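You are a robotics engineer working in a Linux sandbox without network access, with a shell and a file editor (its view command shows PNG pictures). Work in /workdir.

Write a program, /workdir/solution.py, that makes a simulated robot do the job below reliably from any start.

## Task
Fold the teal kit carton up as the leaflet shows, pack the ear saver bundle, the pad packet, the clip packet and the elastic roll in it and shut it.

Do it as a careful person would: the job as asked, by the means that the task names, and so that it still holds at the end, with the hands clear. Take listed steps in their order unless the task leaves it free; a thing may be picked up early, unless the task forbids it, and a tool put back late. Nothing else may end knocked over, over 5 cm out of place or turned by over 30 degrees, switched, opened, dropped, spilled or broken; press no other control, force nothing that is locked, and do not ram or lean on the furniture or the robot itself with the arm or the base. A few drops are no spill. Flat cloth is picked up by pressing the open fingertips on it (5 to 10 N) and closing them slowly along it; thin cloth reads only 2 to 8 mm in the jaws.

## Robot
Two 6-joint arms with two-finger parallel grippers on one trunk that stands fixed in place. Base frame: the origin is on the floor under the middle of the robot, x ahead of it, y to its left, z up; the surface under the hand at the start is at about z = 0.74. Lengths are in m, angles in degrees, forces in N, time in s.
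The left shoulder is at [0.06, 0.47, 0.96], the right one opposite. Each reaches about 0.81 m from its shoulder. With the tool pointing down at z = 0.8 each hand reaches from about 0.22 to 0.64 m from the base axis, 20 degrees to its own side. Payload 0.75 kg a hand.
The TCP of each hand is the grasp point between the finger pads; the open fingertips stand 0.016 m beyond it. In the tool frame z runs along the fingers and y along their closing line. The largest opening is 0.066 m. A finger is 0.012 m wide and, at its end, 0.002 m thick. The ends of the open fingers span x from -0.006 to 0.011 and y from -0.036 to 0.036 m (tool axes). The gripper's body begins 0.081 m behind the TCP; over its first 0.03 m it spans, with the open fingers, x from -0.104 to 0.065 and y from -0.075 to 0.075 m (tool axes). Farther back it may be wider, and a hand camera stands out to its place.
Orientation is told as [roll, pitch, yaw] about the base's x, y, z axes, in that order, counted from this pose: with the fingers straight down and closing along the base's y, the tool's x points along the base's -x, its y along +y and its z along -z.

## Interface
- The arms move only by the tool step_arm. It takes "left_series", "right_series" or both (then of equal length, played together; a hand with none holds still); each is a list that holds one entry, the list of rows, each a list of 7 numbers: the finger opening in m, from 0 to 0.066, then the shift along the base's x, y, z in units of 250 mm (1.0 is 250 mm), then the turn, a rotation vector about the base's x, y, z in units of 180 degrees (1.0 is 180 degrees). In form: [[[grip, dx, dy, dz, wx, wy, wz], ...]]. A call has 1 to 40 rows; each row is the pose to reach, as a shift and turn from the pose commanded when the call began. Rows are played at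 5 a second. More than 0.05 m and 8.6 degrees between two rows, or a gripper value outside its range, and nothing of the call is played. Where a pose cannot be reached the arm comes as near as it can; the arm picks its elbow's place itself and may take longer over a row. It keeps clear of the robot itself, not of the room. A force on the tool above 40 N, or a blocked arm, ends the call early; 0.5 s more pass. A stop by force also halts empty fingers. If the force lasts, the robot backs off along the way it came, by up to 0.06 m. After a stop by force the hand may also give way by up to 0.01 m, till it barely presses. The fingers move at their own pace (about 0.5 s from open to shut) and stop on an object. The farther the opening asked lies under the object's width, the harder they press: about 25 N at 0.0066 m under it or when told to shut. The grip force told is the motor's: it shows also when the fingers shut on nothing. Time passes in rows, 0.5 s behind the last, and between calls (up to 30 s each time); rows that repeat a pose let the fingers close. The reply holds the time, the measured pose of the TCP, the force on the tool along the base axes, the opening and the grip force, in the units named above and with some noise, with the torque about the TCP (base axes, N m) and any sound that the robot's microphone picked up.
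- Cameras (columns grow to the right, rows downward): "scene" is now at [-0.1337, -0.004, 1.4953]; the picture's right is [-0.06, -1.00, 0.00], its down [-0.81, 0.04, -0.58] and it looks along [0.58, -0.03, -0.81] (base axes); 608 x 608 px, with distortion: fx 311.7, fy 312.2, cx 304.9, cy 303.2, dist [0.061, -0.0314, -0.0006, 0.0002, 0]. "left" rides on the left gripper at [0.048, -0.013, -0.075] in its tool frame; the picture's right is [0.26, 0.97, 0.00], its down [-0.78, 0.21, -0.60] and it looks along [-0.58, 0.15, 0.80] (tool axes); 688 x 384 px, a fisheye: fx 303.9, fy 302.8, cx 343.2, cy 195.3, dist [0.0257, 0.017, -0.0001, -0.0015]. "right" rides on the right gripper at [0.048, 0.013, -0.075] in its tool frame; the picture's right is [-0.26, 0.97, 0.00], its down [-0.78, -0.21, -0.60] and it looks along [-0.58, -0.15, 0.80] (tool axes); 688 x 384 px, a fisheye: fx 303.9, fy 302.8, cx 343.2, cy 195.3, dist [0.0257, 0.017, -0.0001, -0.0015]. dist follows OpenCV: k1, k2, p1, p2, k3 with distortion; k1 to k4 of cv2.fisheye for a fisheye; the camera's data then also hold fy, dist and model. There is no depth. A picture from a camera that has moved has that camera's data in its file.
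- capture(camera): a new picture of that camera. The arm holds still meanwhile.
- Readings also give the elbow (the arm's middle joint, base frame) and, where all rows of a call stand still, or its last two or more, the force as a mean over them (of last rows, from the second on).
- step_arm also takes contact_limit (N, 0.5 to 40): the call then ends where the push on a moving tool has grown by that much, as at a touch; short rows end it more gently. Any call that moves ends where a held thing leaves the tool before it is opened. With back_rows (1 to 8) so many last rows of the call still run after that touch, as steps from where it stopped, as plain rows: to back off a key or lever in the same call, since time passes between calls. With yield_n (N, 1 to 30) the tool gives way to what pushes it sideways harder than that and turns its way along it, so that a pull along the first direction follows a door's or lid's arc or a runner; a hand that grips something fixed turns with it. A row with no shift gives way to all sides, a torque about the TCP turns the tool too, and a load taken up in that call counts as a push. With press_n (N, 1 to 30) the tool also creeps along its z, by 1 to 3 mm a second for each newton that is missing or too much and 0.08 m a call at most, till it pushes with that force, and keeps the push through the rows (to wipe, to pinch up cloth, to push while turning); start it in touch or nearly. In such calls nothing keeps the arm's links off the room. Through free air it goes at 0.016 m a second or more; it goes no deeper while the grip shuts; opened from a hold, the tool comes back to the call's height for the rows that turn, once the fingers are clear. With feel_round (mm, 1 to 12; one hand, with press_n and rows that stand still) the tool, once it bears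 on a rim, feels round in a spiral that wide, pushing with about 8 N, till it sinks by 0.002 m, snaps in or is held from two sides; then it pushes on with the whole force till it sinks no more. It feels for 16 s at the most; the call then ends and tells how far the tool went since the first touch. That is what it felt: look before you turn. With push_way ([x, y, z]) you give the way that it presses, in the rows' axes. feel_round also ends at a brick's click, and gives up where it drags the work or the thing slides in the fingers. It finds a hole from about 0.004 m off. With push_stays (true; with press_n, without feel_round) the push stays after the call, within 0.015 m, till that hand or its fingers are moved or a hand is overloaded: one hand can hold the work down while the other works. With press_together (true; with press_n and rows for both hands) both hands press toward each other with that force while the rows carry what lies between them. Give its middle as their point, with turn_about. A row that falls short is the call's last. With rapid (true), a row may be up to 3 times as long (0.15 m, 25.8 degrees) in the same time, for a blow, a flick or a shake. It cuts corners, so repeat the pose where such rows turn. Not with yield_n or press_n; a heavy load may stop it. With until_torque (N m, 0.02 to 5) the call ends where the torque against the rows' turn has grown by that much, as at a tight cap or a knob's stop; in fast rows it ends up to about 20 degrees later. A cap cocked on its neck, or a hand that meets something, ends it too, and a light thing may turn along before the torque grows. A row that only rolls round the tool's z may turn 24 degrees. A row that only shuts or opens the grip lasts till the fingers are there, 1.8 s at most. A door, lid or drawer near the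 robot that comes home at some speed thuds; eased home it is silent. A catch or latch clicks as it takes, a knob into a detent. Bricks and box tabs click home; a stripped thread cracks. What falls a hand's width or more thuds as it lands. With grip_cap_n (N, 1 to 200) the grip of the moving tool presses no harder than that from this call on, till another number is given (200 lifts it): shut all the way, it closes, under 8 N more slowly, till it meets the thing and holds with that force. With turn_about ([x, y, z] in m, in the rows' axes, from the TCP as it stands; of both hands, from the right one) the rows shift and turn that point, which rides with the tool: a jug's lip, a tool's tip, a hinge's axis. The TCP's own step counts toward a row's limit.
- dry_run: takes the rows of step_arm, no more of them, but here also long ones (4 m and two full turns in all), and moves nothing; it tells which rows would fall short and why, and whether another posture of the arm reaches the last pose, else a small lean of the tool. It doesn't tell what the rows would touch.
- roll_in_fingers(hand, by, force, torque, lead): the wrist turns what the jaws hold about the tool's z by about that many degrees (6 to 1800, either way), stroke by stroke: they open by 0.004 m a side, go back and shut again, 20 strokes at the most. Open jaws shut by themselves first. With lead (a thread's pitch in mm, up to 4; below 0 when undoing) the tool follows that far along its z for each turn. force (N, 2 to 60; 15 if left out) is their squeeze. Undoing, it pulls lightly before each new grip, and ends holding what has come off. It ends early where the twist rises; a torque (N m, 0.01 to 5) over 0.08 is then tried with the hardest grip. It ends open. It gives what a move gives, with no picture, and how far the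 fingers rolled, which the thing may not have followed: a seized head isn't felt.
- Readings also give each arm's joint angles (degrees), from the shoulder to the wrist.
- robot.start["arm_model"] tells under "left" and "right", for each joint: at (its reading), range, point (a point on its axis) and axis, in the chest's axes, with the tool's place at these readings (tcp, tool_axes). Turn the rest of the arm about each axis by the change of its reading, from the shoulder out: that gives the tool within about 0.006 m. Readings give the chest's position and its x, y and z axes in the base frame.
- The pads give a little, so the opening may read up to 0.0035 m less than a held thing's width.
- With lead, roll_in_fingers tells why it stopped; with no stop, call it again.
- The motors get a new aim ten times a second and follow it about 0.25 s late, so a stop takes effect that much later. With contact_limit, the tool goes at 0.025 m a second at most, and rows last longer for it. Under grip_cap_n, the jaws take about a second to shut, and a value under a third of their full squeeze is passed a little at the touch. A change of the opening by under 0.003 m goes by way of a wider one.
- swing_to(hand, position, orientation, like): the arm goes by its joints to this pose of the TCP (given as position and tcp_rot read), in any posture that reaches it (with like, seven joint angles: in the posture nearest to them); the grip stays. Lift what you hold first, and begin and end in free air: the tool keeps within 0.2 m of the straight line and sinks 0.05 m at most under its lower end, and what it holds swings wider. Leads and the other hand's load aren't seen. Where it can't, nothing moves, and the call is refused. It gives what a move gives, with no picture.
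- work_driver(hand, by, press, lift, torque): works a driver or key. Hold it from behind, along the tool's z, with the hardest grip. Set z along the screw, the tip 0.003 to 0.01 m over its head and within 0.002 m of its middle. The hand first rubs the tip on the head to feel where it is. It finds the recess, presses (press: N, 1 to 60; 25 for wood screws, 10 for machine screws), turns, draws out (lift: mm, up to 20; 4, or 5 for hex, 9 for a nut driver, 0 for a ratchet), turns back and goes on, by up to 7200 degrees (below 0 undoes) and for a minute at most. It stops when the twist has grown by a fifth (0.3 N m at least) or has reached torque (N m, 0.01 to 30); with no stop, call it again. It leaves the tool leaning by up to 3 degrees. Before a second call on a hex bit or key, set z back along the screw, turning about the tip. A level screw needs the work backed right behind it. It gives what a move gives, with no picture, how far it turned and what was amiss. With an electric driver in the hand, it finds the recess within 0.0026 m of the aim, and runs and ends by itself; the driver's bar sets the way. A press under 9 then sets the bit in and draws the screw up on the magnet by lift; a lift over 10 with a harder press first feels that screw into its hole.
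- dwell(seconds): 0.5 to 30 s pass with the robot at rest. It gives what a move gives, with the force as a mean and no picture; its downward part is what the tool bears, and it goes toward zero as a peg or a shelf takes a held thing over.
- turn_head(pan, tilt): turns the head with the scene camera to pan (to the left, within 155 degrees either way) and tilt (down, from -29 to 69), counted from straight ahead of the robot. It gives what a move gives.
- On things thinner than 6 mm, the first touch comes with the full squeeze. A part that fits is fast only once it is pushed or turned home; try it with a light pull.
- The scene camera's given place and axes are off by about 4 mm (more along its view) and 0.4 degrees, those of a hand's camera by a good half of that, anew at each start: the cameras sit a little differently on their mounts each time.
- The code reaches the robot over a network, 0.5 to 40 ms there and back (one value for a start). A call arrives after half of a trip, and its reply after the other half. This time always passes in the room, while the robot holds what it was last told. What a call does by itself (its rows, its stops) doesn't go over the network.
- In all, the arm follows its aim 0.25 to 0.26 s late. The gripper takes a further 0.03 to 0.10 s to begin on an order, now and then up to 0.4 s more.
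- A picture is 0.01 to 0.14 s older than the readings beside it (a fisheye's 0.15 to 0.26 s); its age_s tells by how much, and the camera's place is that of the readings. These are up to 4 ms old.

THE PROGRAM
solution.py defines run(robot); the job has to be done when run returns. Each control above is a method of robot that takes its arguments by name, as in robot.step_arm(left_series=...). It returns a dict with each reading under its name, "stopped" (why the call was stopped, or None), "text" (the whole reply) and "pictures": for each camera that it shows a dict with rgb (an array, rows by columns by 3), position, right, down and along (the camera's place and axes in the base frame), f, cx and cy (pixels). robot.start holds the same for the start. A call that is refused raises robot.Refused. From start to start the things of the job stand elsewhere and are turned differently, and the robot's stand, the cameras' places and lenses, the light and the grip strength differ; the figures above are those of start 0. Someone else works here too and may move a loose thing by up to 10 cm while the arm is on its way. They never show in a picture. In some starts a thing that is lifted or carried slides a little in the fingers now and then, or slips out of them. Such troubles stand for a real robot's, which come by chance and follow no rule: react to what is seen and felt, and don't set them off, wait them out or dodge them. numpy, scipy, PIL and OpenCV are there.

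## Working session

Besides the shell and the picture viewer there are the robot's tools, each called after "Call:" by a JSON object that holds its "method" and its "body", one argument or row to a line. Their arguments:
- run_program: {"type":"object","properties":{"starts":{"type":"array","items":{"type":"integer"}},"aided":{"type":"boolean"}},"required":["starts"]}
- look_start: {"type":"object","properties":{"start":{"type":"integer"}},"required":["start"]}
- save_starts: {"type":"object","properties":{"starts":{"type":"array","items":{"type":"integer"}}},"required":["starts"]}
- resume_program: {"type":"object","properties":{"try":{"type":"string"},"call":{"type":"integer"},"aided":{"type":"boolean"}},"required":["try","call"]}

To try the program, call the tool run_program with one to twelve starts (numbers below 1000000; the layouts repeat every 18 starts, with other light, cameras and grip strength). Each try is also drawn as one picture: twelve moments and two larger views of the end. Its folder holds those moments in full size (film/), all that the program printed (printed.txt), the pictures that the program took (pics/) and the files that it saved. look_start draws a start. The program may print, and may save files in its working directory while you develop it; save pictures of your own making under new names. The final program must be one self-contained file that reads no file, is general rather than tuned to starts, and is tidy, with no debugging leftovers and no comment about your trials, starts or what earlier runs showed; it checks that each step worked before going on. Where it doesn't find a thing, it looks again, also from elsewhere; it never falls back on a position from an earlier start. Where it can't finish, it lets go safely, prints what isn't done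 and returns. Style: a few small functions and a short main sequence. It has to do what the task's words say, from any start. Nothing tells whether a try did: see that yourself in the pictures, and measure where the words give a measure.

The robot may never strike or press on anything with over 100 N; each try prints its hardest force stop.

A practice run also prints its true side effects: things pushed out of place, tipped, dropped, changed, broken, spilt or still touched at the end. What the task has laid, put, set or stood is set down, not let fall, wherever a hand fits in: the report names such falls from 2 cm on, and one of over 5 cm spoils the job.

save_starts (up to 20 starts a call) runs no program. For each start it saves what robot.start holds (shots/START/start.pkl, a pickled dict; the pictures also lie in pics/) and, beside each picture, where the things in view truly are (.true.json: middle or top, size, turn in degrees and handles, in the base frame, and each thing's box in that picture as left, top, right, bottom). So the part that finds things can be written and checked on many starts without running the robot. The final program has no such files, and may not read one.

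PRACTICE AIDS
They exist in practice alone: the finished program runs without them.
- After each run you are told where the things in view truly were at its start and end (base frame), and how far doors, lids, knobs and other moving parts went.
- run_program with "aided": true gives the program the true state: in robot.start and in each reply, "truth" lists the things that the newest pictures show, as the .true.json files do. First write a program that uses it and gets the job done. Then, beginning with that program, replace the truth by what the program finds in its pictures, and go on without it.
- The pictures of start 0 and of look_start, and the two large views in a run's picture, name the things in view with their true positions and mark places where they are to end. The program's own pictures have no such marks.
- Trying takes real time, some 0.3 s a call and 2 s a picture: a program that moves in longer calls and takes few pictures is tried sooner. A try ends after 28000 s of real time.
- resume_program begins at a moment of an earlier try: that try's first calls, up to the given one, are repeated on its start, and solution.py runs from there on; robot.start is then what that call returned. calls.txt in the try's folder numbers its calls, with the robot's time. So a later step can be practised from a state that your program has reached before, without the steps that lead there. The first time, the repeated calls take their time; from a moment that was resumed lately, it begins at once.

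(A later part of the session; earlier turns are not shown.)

```bash
cd /workdir && cat src/c_see.py src/d_bench.py
```

```text
# ---------------------------------------------------------------- seeing

CELL = 0.0025
GRID = np.stack(np.meshgrid(np.arange(0, 0.8, CELL), np.arange(-0.9, 0.54, CELL), indexing='ij'), -1)


def frame(place, axes):
    return np.r_[np.c_[axes, place], [[0, 0, 0, 1]]]


def nudge(change):
    return frame(change[:3], Rotation.from_rotvec(change[3:]).as_matrix())


def drawn(outlines):
    """A map of the table that is true inside these outlines."""
    chart = np.zeros(GRID.shape[:2], np.uint8)
    for outline in outlines:
        cells = (np.asarray(outline)[:, :2] - GRID[0, 0])[:, ::-1] / CELL
        cv2.fillConvexPoly(chart, cv2.convexHull(np.round(cells * 16).astype(np.int32)), 1, shift=4)
    return chart > 0


def widened(chart, margin):
    return cv2.dilate(chart.astype(np.uint8), cv2.getStructuringElement(cv2.MORPH_ELLIPSE, (1 + 2 * round(margin / CELL),) * 2)) > 0


def large(chart):
    """Those patches of a map that are larger than any part of the kit."""
    patches, _ = ndimage.label(chart)
    return chart & (np.bincount(patches.ravel())[patches] * CELL ** 2 > 0.007)


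def marked(chart, points):
    cells = np.clip(np.round((points[..., :2] - GRID[0, 0]) / CELL), 0, np.subtract(chart.shape, 1)).astype(int)
    return chart[cells[..., 0], cells[..., 1]]


def tealness(rgb):
    return (np.minimum(rgb[..., 1], rgb[..., 2]) - rgb[..., 0]) / (rgb.sum(-1) + 30)


class Camera:
    def __init__(self, name, hand=None):
        self.name, self.hand, self.error, self.wood = name, hand, np.zeros(6), (190, 153, 103)


class View:
    """A picture, the place of its camera and the edges of the teal faces in it."""

    def __init__(self, camera, picture):
        self.camera, self.picture, self.rgb = camera, picture, picture['rgb'].astype(np.float32)
        self.mount = frame(picture['position'], np.transpose([picture[k] for k in ('right', 'down', 'along')]))
        if camera.hand:
            self.joints, self.gap = camera.hand.read_joints(), camera.hand.width
            self.mount = np.linalg.inv(frame(*forward(camera.name, self.joints))) @ self.mount
        self.pose = self.reckoned_pose()
        self.certainty = np.zeros((6, 6))

    def reckoned_pose(self):
        hand, pose = self.camera.hand, self.mount @ nudge(self.camera.error)
        return frame(*forward(hand.side, self.joints + hand.offsets)) @ pose if hand else pose

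    def project(self, points, pose=None):
        pose, lens, k = self.pose if pose is None else pose, self.picture, self.picture['dist']
        x, y, z = np.moveaxis((points - pose[:3, 3]) @ pose[:3, :3], -1, 0)
        if lens['model'] == 'fisheye':
            radius = np.hypot(x, y) + 1e-12
            angle = np.arctan2(radius, z)
            u, v = np.array([x, y]) / radius * angle * np.polyval([*k[::-1], 1], np.minimum(angle, 1.6) ** 2)
        else:
            x, y = x / z, y / z
            r2 = x * x + y * y
            scale = np.polyval([k[4], k[1], k[0], 1], r2) + 2 * k[2] * y + 2 * k[3] * x
            u, v = x * scale + k[3] * r2, y * scale + k[2] * r2
        return np.stack([lens['cx'] + lens['f'] * u, lens['cy'] + lens['fy'] * v], -1)

    @cached_property
    def colours(self):
        """Maps of the table that tell where each colour shows, judged against the wood; overexposure is taken as warm."""
        pixels = self.project(np.dstack([GRID, np.full(GRID.shape[:2], TABLE)])).astype(np.float32)
        chart = cv2.remap(np.where(self.fingers()[..., None], np.nan, self.rgb), pixels, None, cv2.INTER_LINEAR,
                          borderValue=(np.nan,) * 3)
        chart[GRID[..., 0] < max(DECK[0], self.cast(DECK)[0]) + 0.003] = np.nan
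        for channel, gain in ((1, 1.36), (0, 1.2)):
            clipped = chart[..., channel] > 245
            chart[clipped, channel] = np.maximum(chart[clipped, channel], chart[clipped, channel + 1] * gain)
        middle = chart[(abs(GRID - (0.41, -0.05)) < (0.15, 0.4)).all(-1)]
        warm = middle[(np.diff(middle).max(1) < -0.03 * middle.sum(1)) & (middle.sum(1) > 200)]
        if len(warm) > 2000:
            self.camera.wood = np.median(warm, 0)
        chart = chart / self.camera.wood * (0.41, 0.34, 0.25)
        light = chart.sum(-1)
        r, g, b = np.moveaxis(chart, -1, 0) / np.maximum(light, 0.45)
        dark = (light < 0.5) & (np.ptp([r, g, b], axis=0) < 0.13)
        arms = ndimage.binary_propagation(dark & (abs(GRID - (0.38, 0.1)) > (0.3, 0.36)).any(-1), mask=dark)
        return {'wood': (abs(r - b - 0.185) < 0.077) & (abs(g - b - 0.1) < 0.058) & (light > 0.45),
                'teal': (b - r > 0.08) & (abs(g - b) < 0.06),
                'purple': (b - g > 0.05) & (r > g),
                'yellow': np.where(abs(r - g - 0.07) < 0.08, np.clip(((g - b - 0.11) * light) / 0.08, 0, 1), 0),
                'green': (g - r > 0.04) & (g - b > 0.06),
                'black': dark & ~arms & ~large(dark)}

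    def cast(self, points):
        """Where the points show in those maps."""
        eye = self.pose[:3, 3]
        return eye + (points - eye) * (TABLE - eye[2]) / (points[..., 2:] - eye[2])

    def fingers(self):
        mask = np.zeros(self.rgb.shape[:2], np.uint8)
        for side in (-1, 1) if self.camera.hand else ():
            slices = [self.project(np.array([(0.002 + x * (0.009 + 0.2 * back), side * (self.gap / 2 + y), TCP_TO_TIP - back)
                                             for x in (-1, 1) for y in (-0.001, 0.004 + 0.6 * back)]), self.mount)
                      for back in np.linspace(0, 0.08, 6)]
            for pair in zip(slices, slices[1:]):
                cv2.fillConvexPoly(mask, cv2.convexHull(np.vstack(pair).astype(np.int32)), 1)
        return cv2.dilate(mask, np.ones((21, 21))) > 0

    @cached_property
    def edges(self):
        """Pixels where teal borders on table, paper or a cut edge, and the direction out of the teal at each."""
        smooth = cv2.GaussianBlur(self.rgb, (0, 0), 0.7)
        warmth = self.rgb[..., 0] - self.rgb[..., 1:].mean(-1)
        slope = np.dstack([ndimage.gaussian_filter(warmth, 1.1, order) for order in ((0, 1), (1, 0))])
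        steep = np.linalg.norm(slope, axis=-1)
        rows, columns = np.nonzero((steep > 4) & ~self.fingers())
        pixels, out = np.c_[columns, rows], slope[rows, columns] / steep[rows, columns, None]

        def probe(image, distance):
            return ndimage.map_coordinates(image, (pixels + out * distance).T[::-1], order=1)

        before, peak, after = (probe(steep, d) for d in (-1, 0, 1))
        teal, red = tealness(smooth), probe(smooth[..., 0], 2.5) / np.percentile(smooth[..., 0], 90)
        good = ((peak > before) & (peak >= after) & (probe(teal, -2.5) > 0.08) & (probe(teal, 2.5) < 0.02)
                & ((red > 0.6) | (red > 0.25) & (probe(teal, 2.5) < -0.1)))
        shift = (after - before)[good] / (2 * (2 * peak - before - after)[good])
        return pixels[good] + out[good] * shift[:, None], out[good]

    def match(self, carton, reach):
        """Pairs edge pixels with rim points within reach; gives these, their normals in the picture and the misses."""
        index, points, outward = carton.edges_seen_from(self.pose[:3, 3])
        pixels = self.project(points)
        face = carton.frames[0][RIM.panel[index], :, 2]
        along, out = (self.project(points + way * 1e-4) - pixels for way in (np.cross(face, outward), outward))
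        normals = along[:, ::-1] * (1, -1) / (np.linalg.norm(along, axis=1, keepdims=True) + 1e-12)
        normals *= np.sign((normals * out).sum(1, keepdims=True))
        seen, seen_out = self.edges
        distance, k = cKDTree(np.c_[pixels, normals * (6 + reach)]).query(np.c_[seen, seen_out * (6 + reach)])
        near = distance < reach + (5 if self.camera.hand else 2)
        k = k[near]
        return index[k], points[k], normals[k], ((seen[near] - pixels[k]) * normals[k]).sum(1)


def fit(carton, views, reaches, slack, give):
    """Moves the carton, its folds and the cameras until the rim lies on the edges seen.

    slack tells for each view, in m and radians, and give for the folds, in degrees, how far off they may have been.
    """
    count = len(PANELS) + 2
    spread = np.concatenate([[0.05, 0.05, 15], np.broadcast_to(give, count - 3), np.repeat(slack, 3)])
    total = np.zeros(len(spread))
    for reach in reaches:
        normal, pull = np.diag(spread ** -2), -total / spread ** 2
        for i, view in enumerate(views):
            within = reach if view.camera.hand else max(1.5, reach / 5)
            index, points, normals, misses = view.match(carton, within)
            pixels, axes, eye = view.project(points), view.pose[:3, :3], view.pose[:3, 3]
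            slopes = np.stack([((view.project(points + way * 1e-5) - pixels) * normals).sum(1) / 1e-5 for way in np.eye(3)], 1)
            own = slice(count + 6 * i, count + 6 * i + 6)
            rates = np.zeros((len(misses), len(spread)))
            rates[:, :count] = carton.rates(index, points, slopes)
            rates[:, own] = -np.c_[slopes @ axes, np.cross(points - eye, slopes) @ axes]
            weighted = rates.T * np.clip(1 - (misses / within) ** 2, 0, 1) ** 2 / within ** 2
            normal, pull, view.certainty = normal + weighted @ rates, pull + weighted @ misses, weighted[own] @ rates[:, own]
        step = np.linalg.solve(normal, pull)
        total, carton = total + step, carton.changed(*step[:count])
        for view, change in zip(views, step[count:].reshape(-1, 6)):
            view.pose = view.pose @ nudge(change)
    return carton


def turned(thing, most, step=4):
    return [thing.changed(0, 0, yaw) for yaw in range(-most, most + 1, step)]


def search(things, view, colour, rim=0):
    """Slides each thing's shape over the table to where it covers most of a colour and leaves least of it in a rim of cells.

    Returns the thing that fits best, moved there, or None if none fits anywhere.
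    """
    ground = (view.colours['wood'] | view.colours['teal']) & (view.colours[colour] < 0.5)
    spectra = [np.fft.rfft2(cv2.GaussianBlur(chart * 1.0, (0, 0), 1)) for chart in (view.colours[colour], ground)]
    best = 0.0, 1, None
    for thing in things:
        shape = drawn(view.cast(outline) for outline in thing.outlines())
        templates = 2.0 * shape - widened(shape, rim * CELL), -0.7 * shape
        scores = np.fft.irfft2(sum(spectrum * np.fft.rfft2(t).conj() for spectrum, t in zip(spectra, templates)))
        if scores.max() > best[0]:
            shift = np.unravel_index(np.fft.fftshift(scores).argmax(), shape.shape) - np.array(shape.shape) // 2
            best = scores.max(), shape.sum(), thing.changed(*shift * CELL, 0)
    search.score = best[0] / best[1]  # DEBUG
    return best[2] if best[0] > 0.18 * best[1] else None


def agreement(carton, views):
    """How much of the edges seen the carton's rim explains."""
    total = 0.0
    for view in views:
        _, points, _, misses = view.match(carton, 12 if view.camera.hand else 2)
        size = np.linalg.norm(points - view.pose[:3, 3], axis=1) / view.picture['f']
        total += np.clip(1 - (misses * size / 0.004) ** 2, 0, 1) @ size
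    return total


def refold(carton, views, name):
    """The carton with one panel folded as far as explains the views best."""
    return max([carton] + [carton.folded({name: angle}) for angle in range(-30, 121, 6)],
               key=lambda c: agreement(c, views) + 0.012 * (c is carton))


def mismatch(carton, view):
    """The share of the carton's shape by which teal runs over it or bare table shows in it."""
    shape, teal = drawn(view.cast(outline) for outline in carton.outlines()), view.colours['teal']
    over = ndimage.binary_propagation(shape & teal, mask=teal) & ~widened(shape, 0.012)
    return (over | view.colours['wood'] & ~widened(~shape, 0.012)).sum() / shape.sum()


def calibrate(cameras, views):
    """Finds the joints' offsets and the cameras' mounting errors from views fitted to the carton at rest.

    Returns how badly a typical view then agrees with its fit, in standard errors.
    """
    hands = [camera.hand for camera in cameras if camera.hand]
    spreads = ([np.repeat((0.003, 0.005) if camera.hand else (0.006, 0.008), 3) for camera in cameras]
               + [np.array([1.0, 1.0, 1.0, 2.0, 2.0, 2.0])] * len(hands) + [np.array([0.1, 0.1, 0, 0, 0, 0.1])])
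    floor = np.diag(np.repeat((0.0003, 0.0015), 3) ** 2)
    weights = [np.linalg.inv(np.linalg.cholesky(np.linalg.inv(view.certainty + np.eye(6)) + floor)) for view in views]

    def misses(values):
        parts = iter(values.reshape(-1, 6) * spreads)
        for camera in cameras:
            camera.error = next(parts)
        for hand in hands:
            hand.offsets = next(parts)
        result, shift = [values], nudge(next(parts))
        for view, weight in zip(views, weights):
            miss = np.linalg.inv(shift @ view.pose) @ view.reckoned_pose()
            result.append(weight @ np.r_[miss[:3, 3], (miss - miss.T)[[2, 0, 1], [1, 2, 0]] / 2])
        return np.concatenate(result)

    values = least_squares(misses, np.zeros(6 * len(spreads)), loss='soft_l1', f_scale=2, max_nfev=25).x
    say('cal', np.linalg.norm(misses(values)[len(values):].reshape(-1, 6), axis=1).round(1), *[h.offsets.round(1) for h in hands])  # DEBUG
    return np.median(np.linalg.norm(misses(values)[len(values):].reshape(-1, 6), axis=1))


def find_carton(guesses, views, doubtful=()):
    """The carton as the views show it, or None; the first view is the scene camera's."""
    carton = search(guesses, views[0], 'teal')
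    if carton is None:
        return None
    slack = [(0.0007, 0.002) if view.camera.hand else (0.0015, 0.001) for view in views]
    carton = fit(carton, views[:1], [25, 15, 10], slack[:1], 0.5)
    carton = fit(carton, views, [14, 9], slack, 0.5)
    for name in doubtful:
        carton = refold(carton, views, name)
    carton = fit(carton, views, [12, 8, 5, 4, 3, 3], slack, [8 if name in doubtful else 3 for name in list(PANELS)[1:]])
    if mismatch(carton, views[0]) > 0.015: say('mismatch %.3f' % mismatch(carton, views[0]))  # DEBUG
    return carton if mismatch(carton, views[0]) < 0.05 else None


def find_part(expected, view, within):
    """The part as the view shows it within that distance of where it is expected, or None."""
    part = expected
    for most, step in [(0, 1)] if part.round else [(84, 12), (16, 2)]:
        part = part and search(turned(part, most, step), view, part.colour, 7 if part.round else 4)
    return part if part and np.linalg.norm(part.middle - expected.middle) < within else None


# ---------------------------------------------------------------- the bench

# Poses to view the blank from: shift in cm, then heading, forward lean and sideways lean in degrees.
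TOURS = {'left': [(5, -5, 7, -135, 0, -30), (-5, 5, 13, -135, 25, -30), (0, 0, 13, -90, 0, -30),
                  (0, 0, 7, -90, 25, 30), (-5, -5, 13, 0, 0, 30), (0, 0, 13, 45, -25, 30)],
         'right': [(0, -9, 7, -90, 25, 0), (0, 9, 7, -45, -25, -30), (5, -9, 7, 0, -25, -30),
                   (-5, 9, 7, 0, 25, 30), (-5, 9, 7, 90, 25, 0), (5, 0, 7, 90, 0, 30)]}


class Bench:
    """The robot and what it knows of the things on the table."""

    def __init__(self, robot):
        self.robot = robot
        self.hands = self.left, self.right = Hand(robot, 'left'), Hand(robot, 'right')
        self.left.other, self.right.other = self.right, self.left
        self.cameras = {None: Camera('scene'), **{hand: Camera(hand.side, hand) for hand in self.hands}}
        self.carton = self.clutter = None
        self.parts = {}

    def view(self, hand=None):
        camera = self.cameras[hand]
        return View(camera, self.robot.capture(camera=camera.name)['pictures'][camera.name])

    def stand_by(self, *hands):
        """Takes the hands up and out of the scene camera's way."""
        for hand in hands or self.hands:
            hand.go(Aim([0.3, 0.85 * SHOULDER[hand.side][1], TABLE + 0.21], leaning(X, 0), 0.066), step=0.04, swing=8)

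    def locate(self, hand, *doubtful):
        """Finds the carton anew with the scene camera and that hand's; returns how far off it was thought to be."""
        lids = [self.carton.folded({'back': back, 'lid': lid}) for back in range(0, 91, 15) for lid in range(0, 91, 15)]
        for most in (24, 88):
            for guesses, unsure in ((turned(self.carton, most), doubtful), (lids, ('back', 'lid', *doubtful))):
                found = find_carton(guesses, [self.view(), self.view(hand)], unsure)
                if found:
                    report(self, found, unsure)  # DEBUG
                    off, self.carton = found.distance(self.carton), found
                    return off
            hand.rise(0.06)
            self.stand_by(hand)
        raise Failed('the carton is not to be seen')

    def survey(self, along=0.05, *doubtful):
        """Finds the carton with the right hand over it, and follows it if it is not where it was."""
        for _ in range(4):
            self.right.go(Aim(self.carton.at(0, along, 0.13), leaning(-self.carton.axes[:, 1], 0), 0.066))
            if self.locate(self.right, *doubtful) < 0.025:
                return self.carton
        raise Failed('the carton does not lie still')

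    def find(self, kind):
        """Finds a part of the kit, from the head or else from the left hand at several places."""
        part = find_part(kind, self.view(), 0.3)
        for x, y in [(0.3, 0.2), (0.3, 0.04), (0.44, 0.08)]:
            if not part:
                self.left.go(Aim([x, y, TABLE + 0.19], leaning(X, -20), 0.066))
                part = find_part(kind, self.view(self.left), 0.3)
        if not part:
            raise Failed(f'the {kind.name} is not to be seen')
        self.parts[kind.name] = part
        report_part(self, part)  # DEBUG


def get_bearings(bench):
    """Finds the blank and learns, from views all round it, where the hands and the cameras truly are."""
    bench.left.take_stock()
    bench.stand_by()
    for pan in (-15, 15, 0):
        views = [bench.view()]
        carton = find_carton(turned(Carton(0.4, -0.2), 88), views)
        if not carton:
            bench.robot.turn_head(pan=pan, tilt=54)
            continue
        x, y, _ = carton.origin
        for hand, spot in zip(bench.hands, [(0.35, np.clip(y + 0.2, 0.04, 0.1)), np.clip((x, y), (0.36, -0.26), (0.42, -0.2))]):
            for *shift, heading, lean, roll in TOURS[hand.side]:
                axes = leaning(toward(X, Y, heading), lean) @ turn(X, roll)
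                hand.go(Aim(np.r_[spot, TABLE] + np.divide(shift, 100), axes, 0.066), step=0.04, swing=8)
                views.append(bench.view(hand))
            bench.stand_by(hand)
        bench.carton = fit(carton, views, [70, 50, 35, 25, 18, 12, 8, 5, 3, 3],
                           [(0.003, 0.004)] + [(0.015, 0.06)] * (len(views) - 1), 0.001)
        again = find_carton(turned(carton, 24), [bench.view()])
        if again and again.distance(carton) < 0.003 and calibrate(bench.cameras.values(), views) < 4:
            return
    raise Failed('no steady view of the blank')


class Clutter:
    """Maps of all but the known things. The wary one takes large things for nearer, since a sheet hardly shows edge-on."""
    TALLEST = 0.18

    def __init__(self, view, known):
        ours = drawn(view.cast(outline) for thing in known for outline in thing.outlines())
        ours |= GRID[..., 0] < view.cast(DECK)[0] + 0.003
        things, eye = ndimage.binary_opening(~view.colours['wood'] & ~widened(ours, 0.012), iterations=2), view.pose[:2, 3]
        nearer = np.any([marked(large(things), eye + (GRID - eye) * scale) for scale in (1, 1.02, 1.04, 1.06, 1.08)], 0)
        self.view, self.plain = view, widened(things, 0.005)
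        self.wary = self.plain | widened(nearer, 0.025)

    def leaves_room(self, places, corners, wary=True):
        """Whether these corners stay clear, at each place, of the robot's deck and of all that may stand on the table."""
        points, chart = places[..., None, :] + corners, self.wary if wary else self.plain
        on_deck = (points[..., 0] < DECK[0]) & (points[..., 2] < DECK[2])
        in_clutter = (points[..., 2] < TABLE + self.TALLEST) & marked(chart, points) & marked(chart, self.view.cast(points))
        return ~(on_deck | in_clutter).any(-1)


def survey_table(bench):
    """Finds the parts of the kit and charts everything else that stands on the table."""
    view = bench.view()
    bench.carton = find_carton(turned(bench.carton, 88), [view]) or bench.carton
    for kind in KIT:
        bench.find(kind)
    bench.clutter = Clutter(view, [bench.carton, *bench.parts.values()])
```

```bash
cd /workdir && sed -n 1,270p src/e_fold.py
```

```text
# ---------------------------------------------------------------- holding and shifting the carton

def hold_down(hand, carton, along, lean, force=22):
    """Pins the carton's floor to the table, with the hand leaning out of the other one's way."""
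    hand.press(carton.at(0, along, CARD), tool(toward(-UP, -Y if hand.side == 'left' else Y, lean), Y), force)
    rep(hand, 'hold')  # DEBUG


def draw(bench, along, place, within, force):
    """Draws a point of the flat blank's middle line to where it is at that place, with the right fingertips on it."""
    hand = bench.right
    for _ in range(6):
        carton = bench.survey(max(0.03, along))
        way = place.at(0, along, 0) - carton.at(0, along, 0)
        if np.linalg.norm(way) < within:
            return
        hold_down(hand, carton, along, 20 * (along < 0), force)
        hand.go(hand.aim.but(tip=hand.aim.tip + way, push=hand.aim.push + unit(way) * force / 2), step=0.008)
        rep(hand, 'slid')  # DEBUG
        hand.rise(0.02)
    raise Failed('the blank would not slide')


def side_grip(carton, side, along, lean):
    return Aim(carton.at(SIDE * side, along, 0.009), leaning(-carton.axes[:, 1], lean), 0.04)


def take_side(hand, grip):
    hand.go(grip.moved(UP * 0.07), grip)
    return hand.shut() > 0.001


def leave_side(hand):
    hand.open(0.04)
    hand.rise(0.07)


def bring(bench, place, within):
    """Draws the carton by a side wall to a place, unless it lies within that distance of it."""
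    hand = bench.right
    for _ in range(4):
        carton = bench.carton
        if carton.distance(place) < within:
            return carton
        bench.stand_by(bench.left)
        side = FAR if carton.origin[0] < 0.39 else NEAR
        if take_side(hand, side_grip(carton, side, 0.04, 25)):
            hand.go(side_grip(place, side, 0.04, 25).but(gap=0.0), step=0.012, swing=3)
            bench.carton = place.folded(carton.folds)
        leave_side(hand)
        rep(hand, 'brought')  # DEBUG
        bench.survey()
    raise Failed('the carton would not stay in its place')


# ---------------------------------------------------------------- the side walls and their ears

FLAT_PLACE, FOLDING_PLACE, PACKING_PLACE = Carton(0.422, -0.15), Carton(0.386, -0.12), Carton(0.378, -0.02)


def at_ear(carton, side, angle, roll=0, outside=0, down=0, squeeze=0.0):
    """The right hand across a back ear, with its outer fingertip so many mm outside the edge and the side wall at that angle."""
    out, raised = carton.axes[:, 0] * side, carton.folded({('side', side): angle, ('ear', side, BACK): 0})
    tip = raised.on(('side', side), np.array([(0.148 + outside / 1000) * side, 0.118, -CARD / 2]))
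    return Aim(tip, tool(toward(-UP, out, angle + roll), toward(out, UP, angle + roll) * side), 0.0482, side, -UP * down, squeeze)


def break_crease(bench, side):
    """Bends a flat side wall up by both edges of its ear, with one finger in the slit beside that."""
    hand = bench.right
    for outside in (11, 11, 14, 17, 20):
        hand.go(at_ear(bench.carton, side, 0, -6, outside).moved(UP * 0.075))
        bench.locate(hand)
        aim = partial(at_ear, bench.carton, side)
        hand.go(aim(0, -6, outside).moved(UP * 0.008), step=0.015)
        hand.go(aim(0, -6, outside, 6), step=0.002)
        table = hand.error()[2]
        hand.go(aim(0, -6, outside).moved(UP * (table + 0.002)), aim(0, -6, -3).moved(UP * table), step=0.002)
        rep(hand, 'edge %.1f' % (table * 1000))  # DEBUG
        hand.go(aim(0, 0, -3, 10), swing=2)
        hand.go(aim(0, 0, 0, 8, 0.01), wait=2, cap=200)
        held = hand.width > 0.045 and hand.grip > 15
        rep(hand, 'grip')  # DEBUG
        if held:
            hand.go(*[aim(angle, squeeze=0.01) for angle in (15, 30, 45, 52, 52, 52, 35, 18)], swing=5)
            held = hand.width > 0.043
            rep(hand, 'bent')  # DEBUG
        hand.go(hand.aim.but(squeeze=0.0))
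        hand.go(hand.aim.moved(-hand.aim.axes[:, 2] * 0.02), hand.aim.moved(UP * 0.07), step=0.008)
        rep(hand, 'free')  # DEBUG
        if held:
            bench.carton = bench.carton.folded({('side', side): 17})
            return
        bench.locate(hand, ('side', side))
        if bench.carton.folds['side', side] > 9:
            return
    raise Failed('a side wall would not bend')


class Fork:
    """The open hand astride a half-raised side wall: one fingertip pins the floor, the other works the wall's edge."""

    ALONG = 0.02

    def __init__(self, hand, carton, side):
        self.hand, self.side, self.out = hand, side, carton.axes[:, 0] * side
        self.pin = carton.at((SIDE - 0.007) * side, self.ALONG, CARD)

    def aim(self, roll, gap, force, squeeze=0.0):
        axes = tool(toward(-UP, self.out, roll), toward(self.out, UP, roll) * self.side)
        return Aim(self.pin.copy(), axes, gap, -self.side, -UP * force, squeeze)

    def above(self, height=0.075):
        return self.aim(0, 0.066, 0).moved(UP * height)

    def follow(self):
        self.pin += self.out * ((self.hand.here().point(-self.side, self.hand.width) - self.pin) @ self.out)

    def nip(self):
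        gap = min(0.06, self.hand.width - 0.006)
        self.hand.go(self.aim(0, gap, 15, gap), wait=4, cap=10)
        self.follow()
        rep(self.hand, 'nip')  # DEBUG
        return self.hand.width

    def rock(self):
        """Rocks the nipped edge up over the pinning finger and lets it spring back; tells whether the edge came along."""
        hand, aim = self.hand, self.aim
        hand.go(aim(48, hand.width, 17, 0.013), cap=14)
        rep(hand, 'top')  # DEBUG
        self.follow()
        held, gap, wide = hand.grip > 5, hand.width, min(0.066, hand.width + 0.016)
        hand.go(aim(20, gap, 14, 0.003), *[aim(12, wide, 12)] * 2, aim(0, wide, 15), cap=10)
        return held

    def close_in(self):
        """Closes the jaws on the half-raised wall while rocking it past upright; tells whether they now hold it."""
        hand, aim = self.hand, self.aim
        first, *gaps = np.linspace(0.74 * WALL, 0.006, 6)
        hand.go(*[aim(0, first, 14, 0.003)] * 3, aim(25, first, 15, 0.006),
                *[aim(min(46, 32 + 7 * i), gap, 14, 0.004) for i, gap in enumerate(gaps)],
                aim(46, CARD, 12, CARD), wait=3, cap=27)
        rep(hand, 'face')  # DEBUG
        self.follow()
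        hand.go(aim(0, CARD, 4, CARD))
        return hand.holds_card()

    def take(self):
        """Works the wall up until the jaws hold it upright; tells whether they do."""
        self.hand.go(self.above(0.008), step=0.015)
        self.hand.go(self.aim(0, 0.066, 13), step=0.002)
        self.pin[2] += self.hand.error()[2]
        for _ in range(4):
            gap = self.nip()
            if gap < 0.7 * WALL:
                break
            if not self.rock() and gap > 0.8 * WALL:
                return False
        return gap > 0.001 and self.close_in()

    def carry(self, place):
        self.out = place.axes[:, 0] * self.side
        self.pin[:2] = place.at((SIDE - CARD / 2) * self.side, self.ALONG, 0)[:2]
        self.hand.go(self.aim(0, CARD, 2, CARD), step=0.012, swing=3)
        rep(self.hand, 'carried')  # DEBUG

    def let_go(self):
        gaps = np.minimum(self.hand.width + np.array([0.01, 0.02, 0.032]), 0.066)
        self.hand.go(*[self.aim(0, gap, 4) for gap in gaps], self.aim(0, gaps[-1], 0).moved(UP * 0.008))

    def crease(self):
        """Steps back from the wall and presses it nearly flat, so that it springs back to upright."""
        hand, aim = self.hand, self.aim
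        self.pin -= self.out * (WALL - 0.007)
        hand.go(self.above(0.008))
        hand.go(aim(0, 0.066, 15), step=0.003)
        stages = [aim(roll, gap / 1000, 15) for roll, gap in [(0, 60), (3, 54), (10, 50), (22, 47), (34, 43)]]
        stages += [aim(44, gap, 15) for gap in np.linspace(0.039, 0.018, 6)]
        hand.go(*stages, wait=22, cap=14)
        rep(hand, 'over')  # DEBUG
        hand.go(*stages[::-1], stages[0].moved(UP * 0.003))


def stand_up(bench, side, place):
    """Folds a side wall up, draws the carton by it to a place and creases the wall there, until it is seen to stand."""
    hand, wall = bench.right, ('side', side)
    for _ in range(8):
        hand.go(Fork(hand, bench.carton, side).above())
        if bench.locate(hand, wall) > 0.03:
            continue
        if bench.carton.folds[wall] > 77:
            return
        fork = Fork(hand, bench.carton, side)
        held = fork.take()
        if held:
            fork.carry(place)
            bench.carton = place.folded({**bench.carton.folds, wall: 85})
        fork.let_go()
        if held:
            fork.crease()
        hand.rise(0.07)
        rep(hand, 'rest')  # DEBUG
    raise Failed('a side wall would not stand')


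def fold_sides(bench):
    draw(bench, -0.085, FLAT_PLACE, 0.01, 12)
    hold_down(bench.left, bench.carton, -0.085, 35, 11)
    draw(bench, 0.14, FLAT_PLACE, 0.012, 19)
    bench.left.go(bench.left.aim.but(push=-UP * 22))
    for side in (FAR, NEAR):
        break_crease(bench, side)
    bench.left.rise()
    bench.stand_by(bench.left)
    stand_up(bench, NEAR, Carton(0.378, -0.16, 178))
    stand_up(bench, FAR, FOLDING_PLACE)


# The inner fingertip's way at an ear: mm inward from its crease and along the side wall, and the gap. First the outer
# finger bends the ear square; then the inner one gets behind it and pinches it against the side wall.
BEND = [(34, 40, 62), (62, 42, 62), (80, 38, 62), (94, 27, 62), (101, 12, 62), (101, 0, 62)]
PINCH = [(92, 30, 62), (72, 54, 62), (24, 54, 62), (30, 32, 62), (38, 18, 62), (42, 5, 62), (41, -10, 56), (35, -22, 44),
         (26, -27, 31), (16, -28, 19), (5, -28, 5)]


def fold_ear(bench, hand, side, end):
    """Folds an ear so far round that it springs back to square, or at the front, where it must not stand inward, to less."""
    ear = 'ear', side, end

    def aims(way):
        return [Aim(bench.carton.at((98.3 - across) * side / 1000, (98.3 + along) * end / 1000, 0.018),
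                    leaning(-bench.carton.axes[:, 1] * end, 35), gap / 1000, -side * end) for across, along, gap in way]

    for _ in range(3):
        bend, pinch = aims(BEND), aims(PINCH if end == BACK else PINCH[:-1])
        hand.go(bend[0].moved(UP * 0.065), bend[0])
        hand.go(*bend[1:], *pinch, step=0.012, wait=2, cap=27)
        rep(hand, 'ear over')  # DEBUG
        hand.go(*pinch[:3:-1], pinch[3].moved(UP * 0.075))
        rep(hand, 'ear rest')  # DEBUG
        bench.carton = bench.carton.folded({ear: 88})
        bench.locate(hand, ear)
        if bench.carton.folds[ear] > 68:
            return
    raise Failed('an ear would not fold')


def fold_ears(bench):
    for hand, end in ((bench.right, BACK), (bench.left, FRONT)):
        carton = bring(bench, FOLDING_PLACE, 0.02 if end == BACK else 0.035)
        hand.go(Aim(carton.at(0, 0.17 * end, 0.1), leaning(-carton.axes[:, 1] * end, 25), 0.066))
        hold_down(hand.other, carton, -0.05 * end, 27)
        bench.locate(hand)
        for side in (FAR, NEAR):
            fold_ear(bench, hand, side, end)
        hand.other.rise()


# ---------------------------------------------------------------- the front wall

def astride_front(carton, ahead, height, lean, gap, pitch=0, down=0, squeeze=0):
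    """The left hand across the front wall, with its inner fingertip so many mm outside the crease and over the table."""
    out = -carton.axes[:, 1]
    axes = tool(toward(-UP, -out, lean), toward(out, -UP, lean)) @ turn(Y, -pitch)
    return Aim(carton.at(pitch / 1500, -END - ahead / 1000, height / 1000), axes, gap / 1000, -1, -UP * down, squeeze / 1000)


def front_grip(carton, down=3, lean=0):
```

```bash
cd /workdir && sed -n 270,530p src/e_fold.py
```

```text
def front_grip(carton, down=3, lean=0):
    return astride_front(carton, -8.3, 14, lean, 10 - 0.8 * min(lean, 0), 15, down, 30)


# The inner fingertip's ways at the front wall: mm outside the crease and over the table, lean, gap, pitch and push.
# A crease gives the more easily the farther it has been, so the wall's narrow top and its foot are each bent once first.
UNDER_EDGE = [(130, 80, 42, 0), (135, 30, 42, 0), (128, 6, 42, 0), (96, 6, 42, 0)]
CURL = [(94, 26, 45, 0), (84, 42, 36, 0), (66, 48, 18, 0), (48, 50, 15, 0), (28, 44, 15, 0), (90, 65, 40, 0)]
UNDER_WALL = [(78, 90, 50, 66), (32, 56, 50, 66), (-9, 56, 50, 66)]
LIFT = [(-14, 70, 50, 66, 0, -7), *[(-19, 84, 54, 66, 0, -7)] * 10, (0, 100, 54, 66), (75, 108, 50, 66)]
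RAISE = [(105, 70, 44, 0), (90, 30, 44, 0), (58, 7, 44, 0), (44, 9, 44, 0), (33, 21, 44, 0, 0, -5), (19, 34, 44, 0, 0, -2),
         *[(-6, 40, 44, 0)] * 20, (90, 55, 44, 0)]
ROLL = [(72, 50, 45, 0), (52, 46, 45, 0), (38, 56, 45, 26), (22, 58, 45, 50), (7, 60, 45, 48), (-7, 69, 45, 48), (-23, 76, 45, 51, 5),
        (-38, 73, 44, 56, 10), (-44, 58, 27, 51, 15, 3), *[(-44, 44, 15, 45, 15, 10)] * 3, (-37, 30, 5, 36, 15, 8),
        (-26, 20, 0, 26, 15, 2), (-17, 16, 0, 18, 15)]


def along_front(bench, way, step=0.008):
    bench.left.go(*[astride_front(bench.carton, *stage) for stage in way], step=step, swing=min(7, 500 * step), cap=200)


def get_under_front(bench, way):
    """Lifts the carton by a side wall while the left fingers go the last of this way; tells whether they are under it."""
    right = bench.right
    along_front(bench, way[:-1], 0.02)
    held = take_side(right, side_grip(bench.carton, NEAR, -0.025, 0))
    if held:
        right.go(right.aim.moved(UP * 0.036), step=0.007)
        along_front(bench, way[-1:], 0.015)
        rep(bench.left, 'under')  # DEBUG
        right.go(right.aim.moved(-UP * 0.033), step=0.007)
    leave_side(right)
    rep(bench.left, 'down')  # DEBUG
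    return bench.locate(right) < 0.02 and held


def bend_front(bench, way, panel, under=None):
    """Bends one crease of the front panels from below, so that it stays half folded, and looks whether it does."""
    if not under or get_under_front(bench, under):
        hold_down(bench.right, bench.carton, 0.04, 28, 25)
        along_front(bench, way)
        rep(bench.left, 'bent')  # DEBUG
        bench.carton = bench.carton.folded({panel: 45})
        bench.right.rise()
    else:
        bench.left.go(bench.left.aim.moved(-bench.left.aim.axes[:, 2] * 0.1))
    bench.survey(0.02, panel)


def roll_in(bench):
    """Rolls the bent panels over the ears and down inside; tells whether the left hand now has them pinched."""
    left, right = bench.hands
    hold_down(right, bench.carton, 0.04, 28, 25)
    along_front(bench, [(75, 85, 45, 66)], 0.025)
    if bench.locate(left) < 0.02:
        along_front(bench, ROLL)
        rep(left, 'rolled')  # DEBUG
        left.go(*[front_grip(bench.carton, 0)] * 3, front_grip(bench.carton, -6, 10), step=0.004, swing=3, wait=3)
        rep(left, 'pinch')  # DEBUG
    right.rise(0.1)
    if 0.006 < left.width < 0.024:
        return True
    left.open(0.066)
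    left.rise(0.1)
    along_front(bench, [(90, 120, 45, 66)], 0.025)
    bench.survey(0.02, 'front', 'top', 'inner')
    return False


def roll_front_wall(bench):
    """Rolls the front panels over the ears; the left hand keeps them pinched and draws the carton to its packing place."""
    for _ in range(9):
        folds = bring(bench, FOLDING_PLACE, 0.035).folds
        if folds['front'] + folds['top'] < 28:
            bend_front(bench, CURL, 'top', UNDER_EDGE)
        elif folds['front'] < 13:
            bend_front(bench, LIFT + RAISE, 'front', UNDER_WALL)
        elif folds['front'] < 28:
            bend_front(bench, RAISE, 'front')
        elif roll_in(bench):
            bench.carton = PACKING_PLACE.folded({**folds, 'front': 90, 'top': 85, 'inner': 95})
            return bench.left.go(front_grip(bench.carton), step=0.012, swing=3)
    raise Failed('the front wall would not roll over')


def lock_tabs(bench):
    """Sets the side walls upright, which lowers their ears, and shears the doubled wall until its tabs click home."""
    left, right = bench.hands
    for lean in (-12, -16, -20, -16, -20):
        bench.locate(right)
        carton = bench.carton = bench.carton.folded({('side', NEAR): 90, ('side', FAR): 90})
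        left.go(astride_front(carton, -10, 12, 0, 13, 15))
        for side in (FAR, NEAR):
            take_side(right, side_grip(carton, side, 0.04, 25))
            right.go(right.aim.but(push=-UP * 10, axes=turn(carton.axes[:, 1], side * lean / 4) @ right.aim.axes))
            leave_side(right)
            rep(right, 'squared')  # DEBUG
        left.go(front_grip(carton), wait=3, cap=200)
        left.go(front_grip(carton, 12, lean), swing=3)
        rep(left, 'shear')  # DEBUG
        left.go(front_grip(carton, 14), swing=3)
        rep(left, 'back')  # DEBUG
        if left.clicks + right.clicks >= 2:
            return
    raise Failed('the tabs would not click home')


# ---------------------------------------------------------------- the back wall and the lid

WORKING_SLOPE = 58


def behind_lid(carton, wall, lid, along=0.054, lean=None):
    """The open right hand with its upper finger on the lid and, unless a lean is given, its lower on the back wall."""
    back = carton.axes[:, 1]
    lean = lean or np.degrees(np.arccos(along * np.sin(np.radians(lid)) / 0.066 + 0.01))
    tip = carton.folded({'back': wall, 'lid': lid}).on('lid', np.array([0, END + WALL + along, -CARD / 2]))
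    return Aim(tip, tool(toward(-UP, -back, lean), toward(-back, UP, lean)), 0.066, 1)


def under_lid(carton, slope, along=0.368):
    """The open right hand with its lower fingertip under the end of the lid, which rises at that slope."""
    return behind_lid(carton, slope, 0, along - END - WALL, min(55, 90 - slope)).but(finger=-1)


def astride_lid(carton, slope=WORKING_SLOPE, name='lid', fold=0, across=0.0, along=0.31, gap=0.066, roll=0, slant=0):
    """The right hand round the lid, a wing or the flap from the lid's end, with its lower finger on the outer face."""
    raised = carton.folded({'back': slope, 'lid': 0, name: fold})
    axes = raised.frames[0][list(PANELS).index(name)]
    tip = raised.on(name, np.array([across, along, -CARD / 2 - 0.0145 * abs(np.sin(np.radians(roll)))]))
    side = np.sign(across)
    return Aim(tip, axes @ turn(Y, roll * side) @ turn(UP, -slant * side) @ tool(-Y, UP), gap, -1, squeeze=gap * (gap < 0.007))


def catch_lid(hand, carton):
    """Goes round the lid's end and lifts the lid on the lower finger."""
    hand.go(*[under_lid(carton, *stage) for stage in [(50, 0.45), (30, 0.46), (11, 0.45), (11,), (24,), (36,), (48,)]], astride_lid(carton))
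    rep(hand, 'caught')  # DEBUG


def get_under_lid(bench):
    """Tips the carton by the front wall in the left hand, so that a right finger gets under the lid's end."""
    (left, right), carton = bench.hands, bench.carton
    right.go(under_lid(carton, 25, 0.45), under_lid(carton, 10, 0.45))
    left.go(front_grip(carton), front_grip(carton, 0, 10).moved(UP * 0.01), swing=3)
    rep(left, 'tipped')  # DEBUG
    right.go(under_lid(carton, 10), step=0.012)
    left.go(front_grip(carton, 2, 3), swing=3)
    left.open(0.04)
    left.go(astride_front(carton, -36, 80, 0, 66, 15))
    bench.carton = carton.folded({'back': 6, 'lid': 4})
    bench.locate(left)


def raise_back_wall(bench):
    """Presses the front wall home, pins the floor and pulls the back wall upright by the lid."""
    left, right = bench.hands
    for _ in range(3):
        get_under_lid(bench)
        carton = bench.carton
        left.press(carton.at(0.01, -0.098, 0.057), leaning(carton.axes[:, 1], 0), 28)
        rep(left, 'seated')  # DEBUG
        left.rise(0.03)
        hold_down(left, carton, -0.01, 18, 26)
        right.go(under_lid(carton, 24), astride_lid(carton, 26))
        right.go(astride_lid(carton, 30, gap=CARD), wait=3, cap=200)
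        rep(right, 'lid held')  # DEBUG
        if right.holds_card():
            right.go(*[astride_lid(carton, slope, fold=-slope / 10, along=0.312, gap=CARD) for slope in range(40, 97, 8)], wait=5)
            bench.view()  # DEBUG
            rep(right, 'upright')  # DEBUG
            return right.go(*[astride_lid(carton, slope, gap=0.02) for slope in (78, 68, WORKING_SLOPE)])
        right.go(astride_lid(carton, 30), astride_lid(carton, 30, along=0.42))
        left.rise()
        bench.locate(left)
        left.go(*[astride_front(bench.carton, -25, height, 0, 45, 15) for height in (80, 14)])
        left.go(front_grip(bench.carton), wait=3, cap=200)
    raise Failed('the lid would not come up')


def twist_wing(hand, carton, side):
    """Takes a wing and turns it inward; tells whether it was in the jaws."""
    def aim(fold, gap=CARD):
        return astride_lid(carton, name=('wing', side), fold=fold, across=0.119 * side, along=0.312, gap=gap, slant=22)

    hand.go(aim(0, 0.03))
    hand.go(aim(0), wait=3, cap=200)
    rep(hand, 'wing held')  # DEBUG
    held = hand.holds_card()
    if held:
        hand.go(*[aim(fold) for fold in [*range(10, 141, 10), *[140] * 10, 120, 100, 80]])
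    hand.open(0.03)
    rep(hand, 'free')  # DEBUG
    catch_lid(hand, carton)
    return held


# The lower finger's way under the lid while the upper one presses a wing flat: mm inside the crease, roll and gap.
FLATTEN = [(20, 0, 66), (8, 20, 66), (8, 42, 66), (10, 52, 56), (15, 42, 46), (20, 26, 39), (24, 12, 27), (25, 4, 15), (25, 0, 6)]


def flatten_wing(hand, carton, side):
    """Presses a raised wing flat on the lid, so that it springs back to lean inward; returns how thick both then were."""
    aims = [astride_lid(carton, across=(WING - inside / 1000) * side, gap=gap / 1000, roll=roll) for inside, roll, gap in FLATTEN]
    hand.go(aims[0])
    hand.go(*[aim for aim in aims[1:] for _ in range(2)], step=0.008, wait=15)
    rep(hand, 'flat')  # DEBUG
    thickness = hand.width
    hand.go(*[aims[0]] * 4, astride_lid(carton))
    rep(hand, 'rest')  # DEBUG
    return thickness


def fold_wing(bench, side):
    hand, thickness = bench.right, 0.0
    for enough in (0.007, 0.009, 0.012, 0.012):
        if thickness > CARD or twist_wing(hand, bench.carton, side):
            thickness = flatten_wing(hand, bench.carton, side)
        bench.carton = bench.carton.folded({'back': WORKING_SLOPE, 'lid': 0, ('wing', side): 98})
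        if CARD < thickness < enough:
            return bench.locate(hand)
        bench.locate(hand, ('wing', side))
    raise Failed('a wing of the lid would not fold')


def fold_flap(bench):
    """Turns the flap in so far that it will still spring against the front wall and hold the lid shut."""
    hand, carton = bench.right, bench.carton

    def aim(fold, gap=CARD):
        return astride_lid(carton, 45 - fold / 4, 'flap', fold, along=0.358, gap=gap)

    for _ in range(3):
        hand.go(astride_lid(carton), aim(0, 0.03))
        hand.go(aim(0), wait=3)
        rep(hand, 'flap held')  # DEBUG
        if hand.holds_card():
            hand.go(*[aim(fold) for fold in [*range(15, 136, 15), *[135] * 7, 115, 95, 70]])
        hand.open(0.04)
        hand.rise(0.08)
        rep(hand, 'flap rest')  # DEBUG
        bench.carton = carton.folded({'back': 20, 'lid': 0, 'flap': 70})
        bench.locate(hand, 'back', 'lid', 'flap')
        if bench.carton.folds['flap'] > 40:
            return bench.left.rise()
        catch_lid(hand, carton)
    raise Failed('the flap of the lid would not fold')


def fold_lid(bench):
    for side in (FAR, NEAR):
        fold_wing(bench, side)
    fold_flap(bench)
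```

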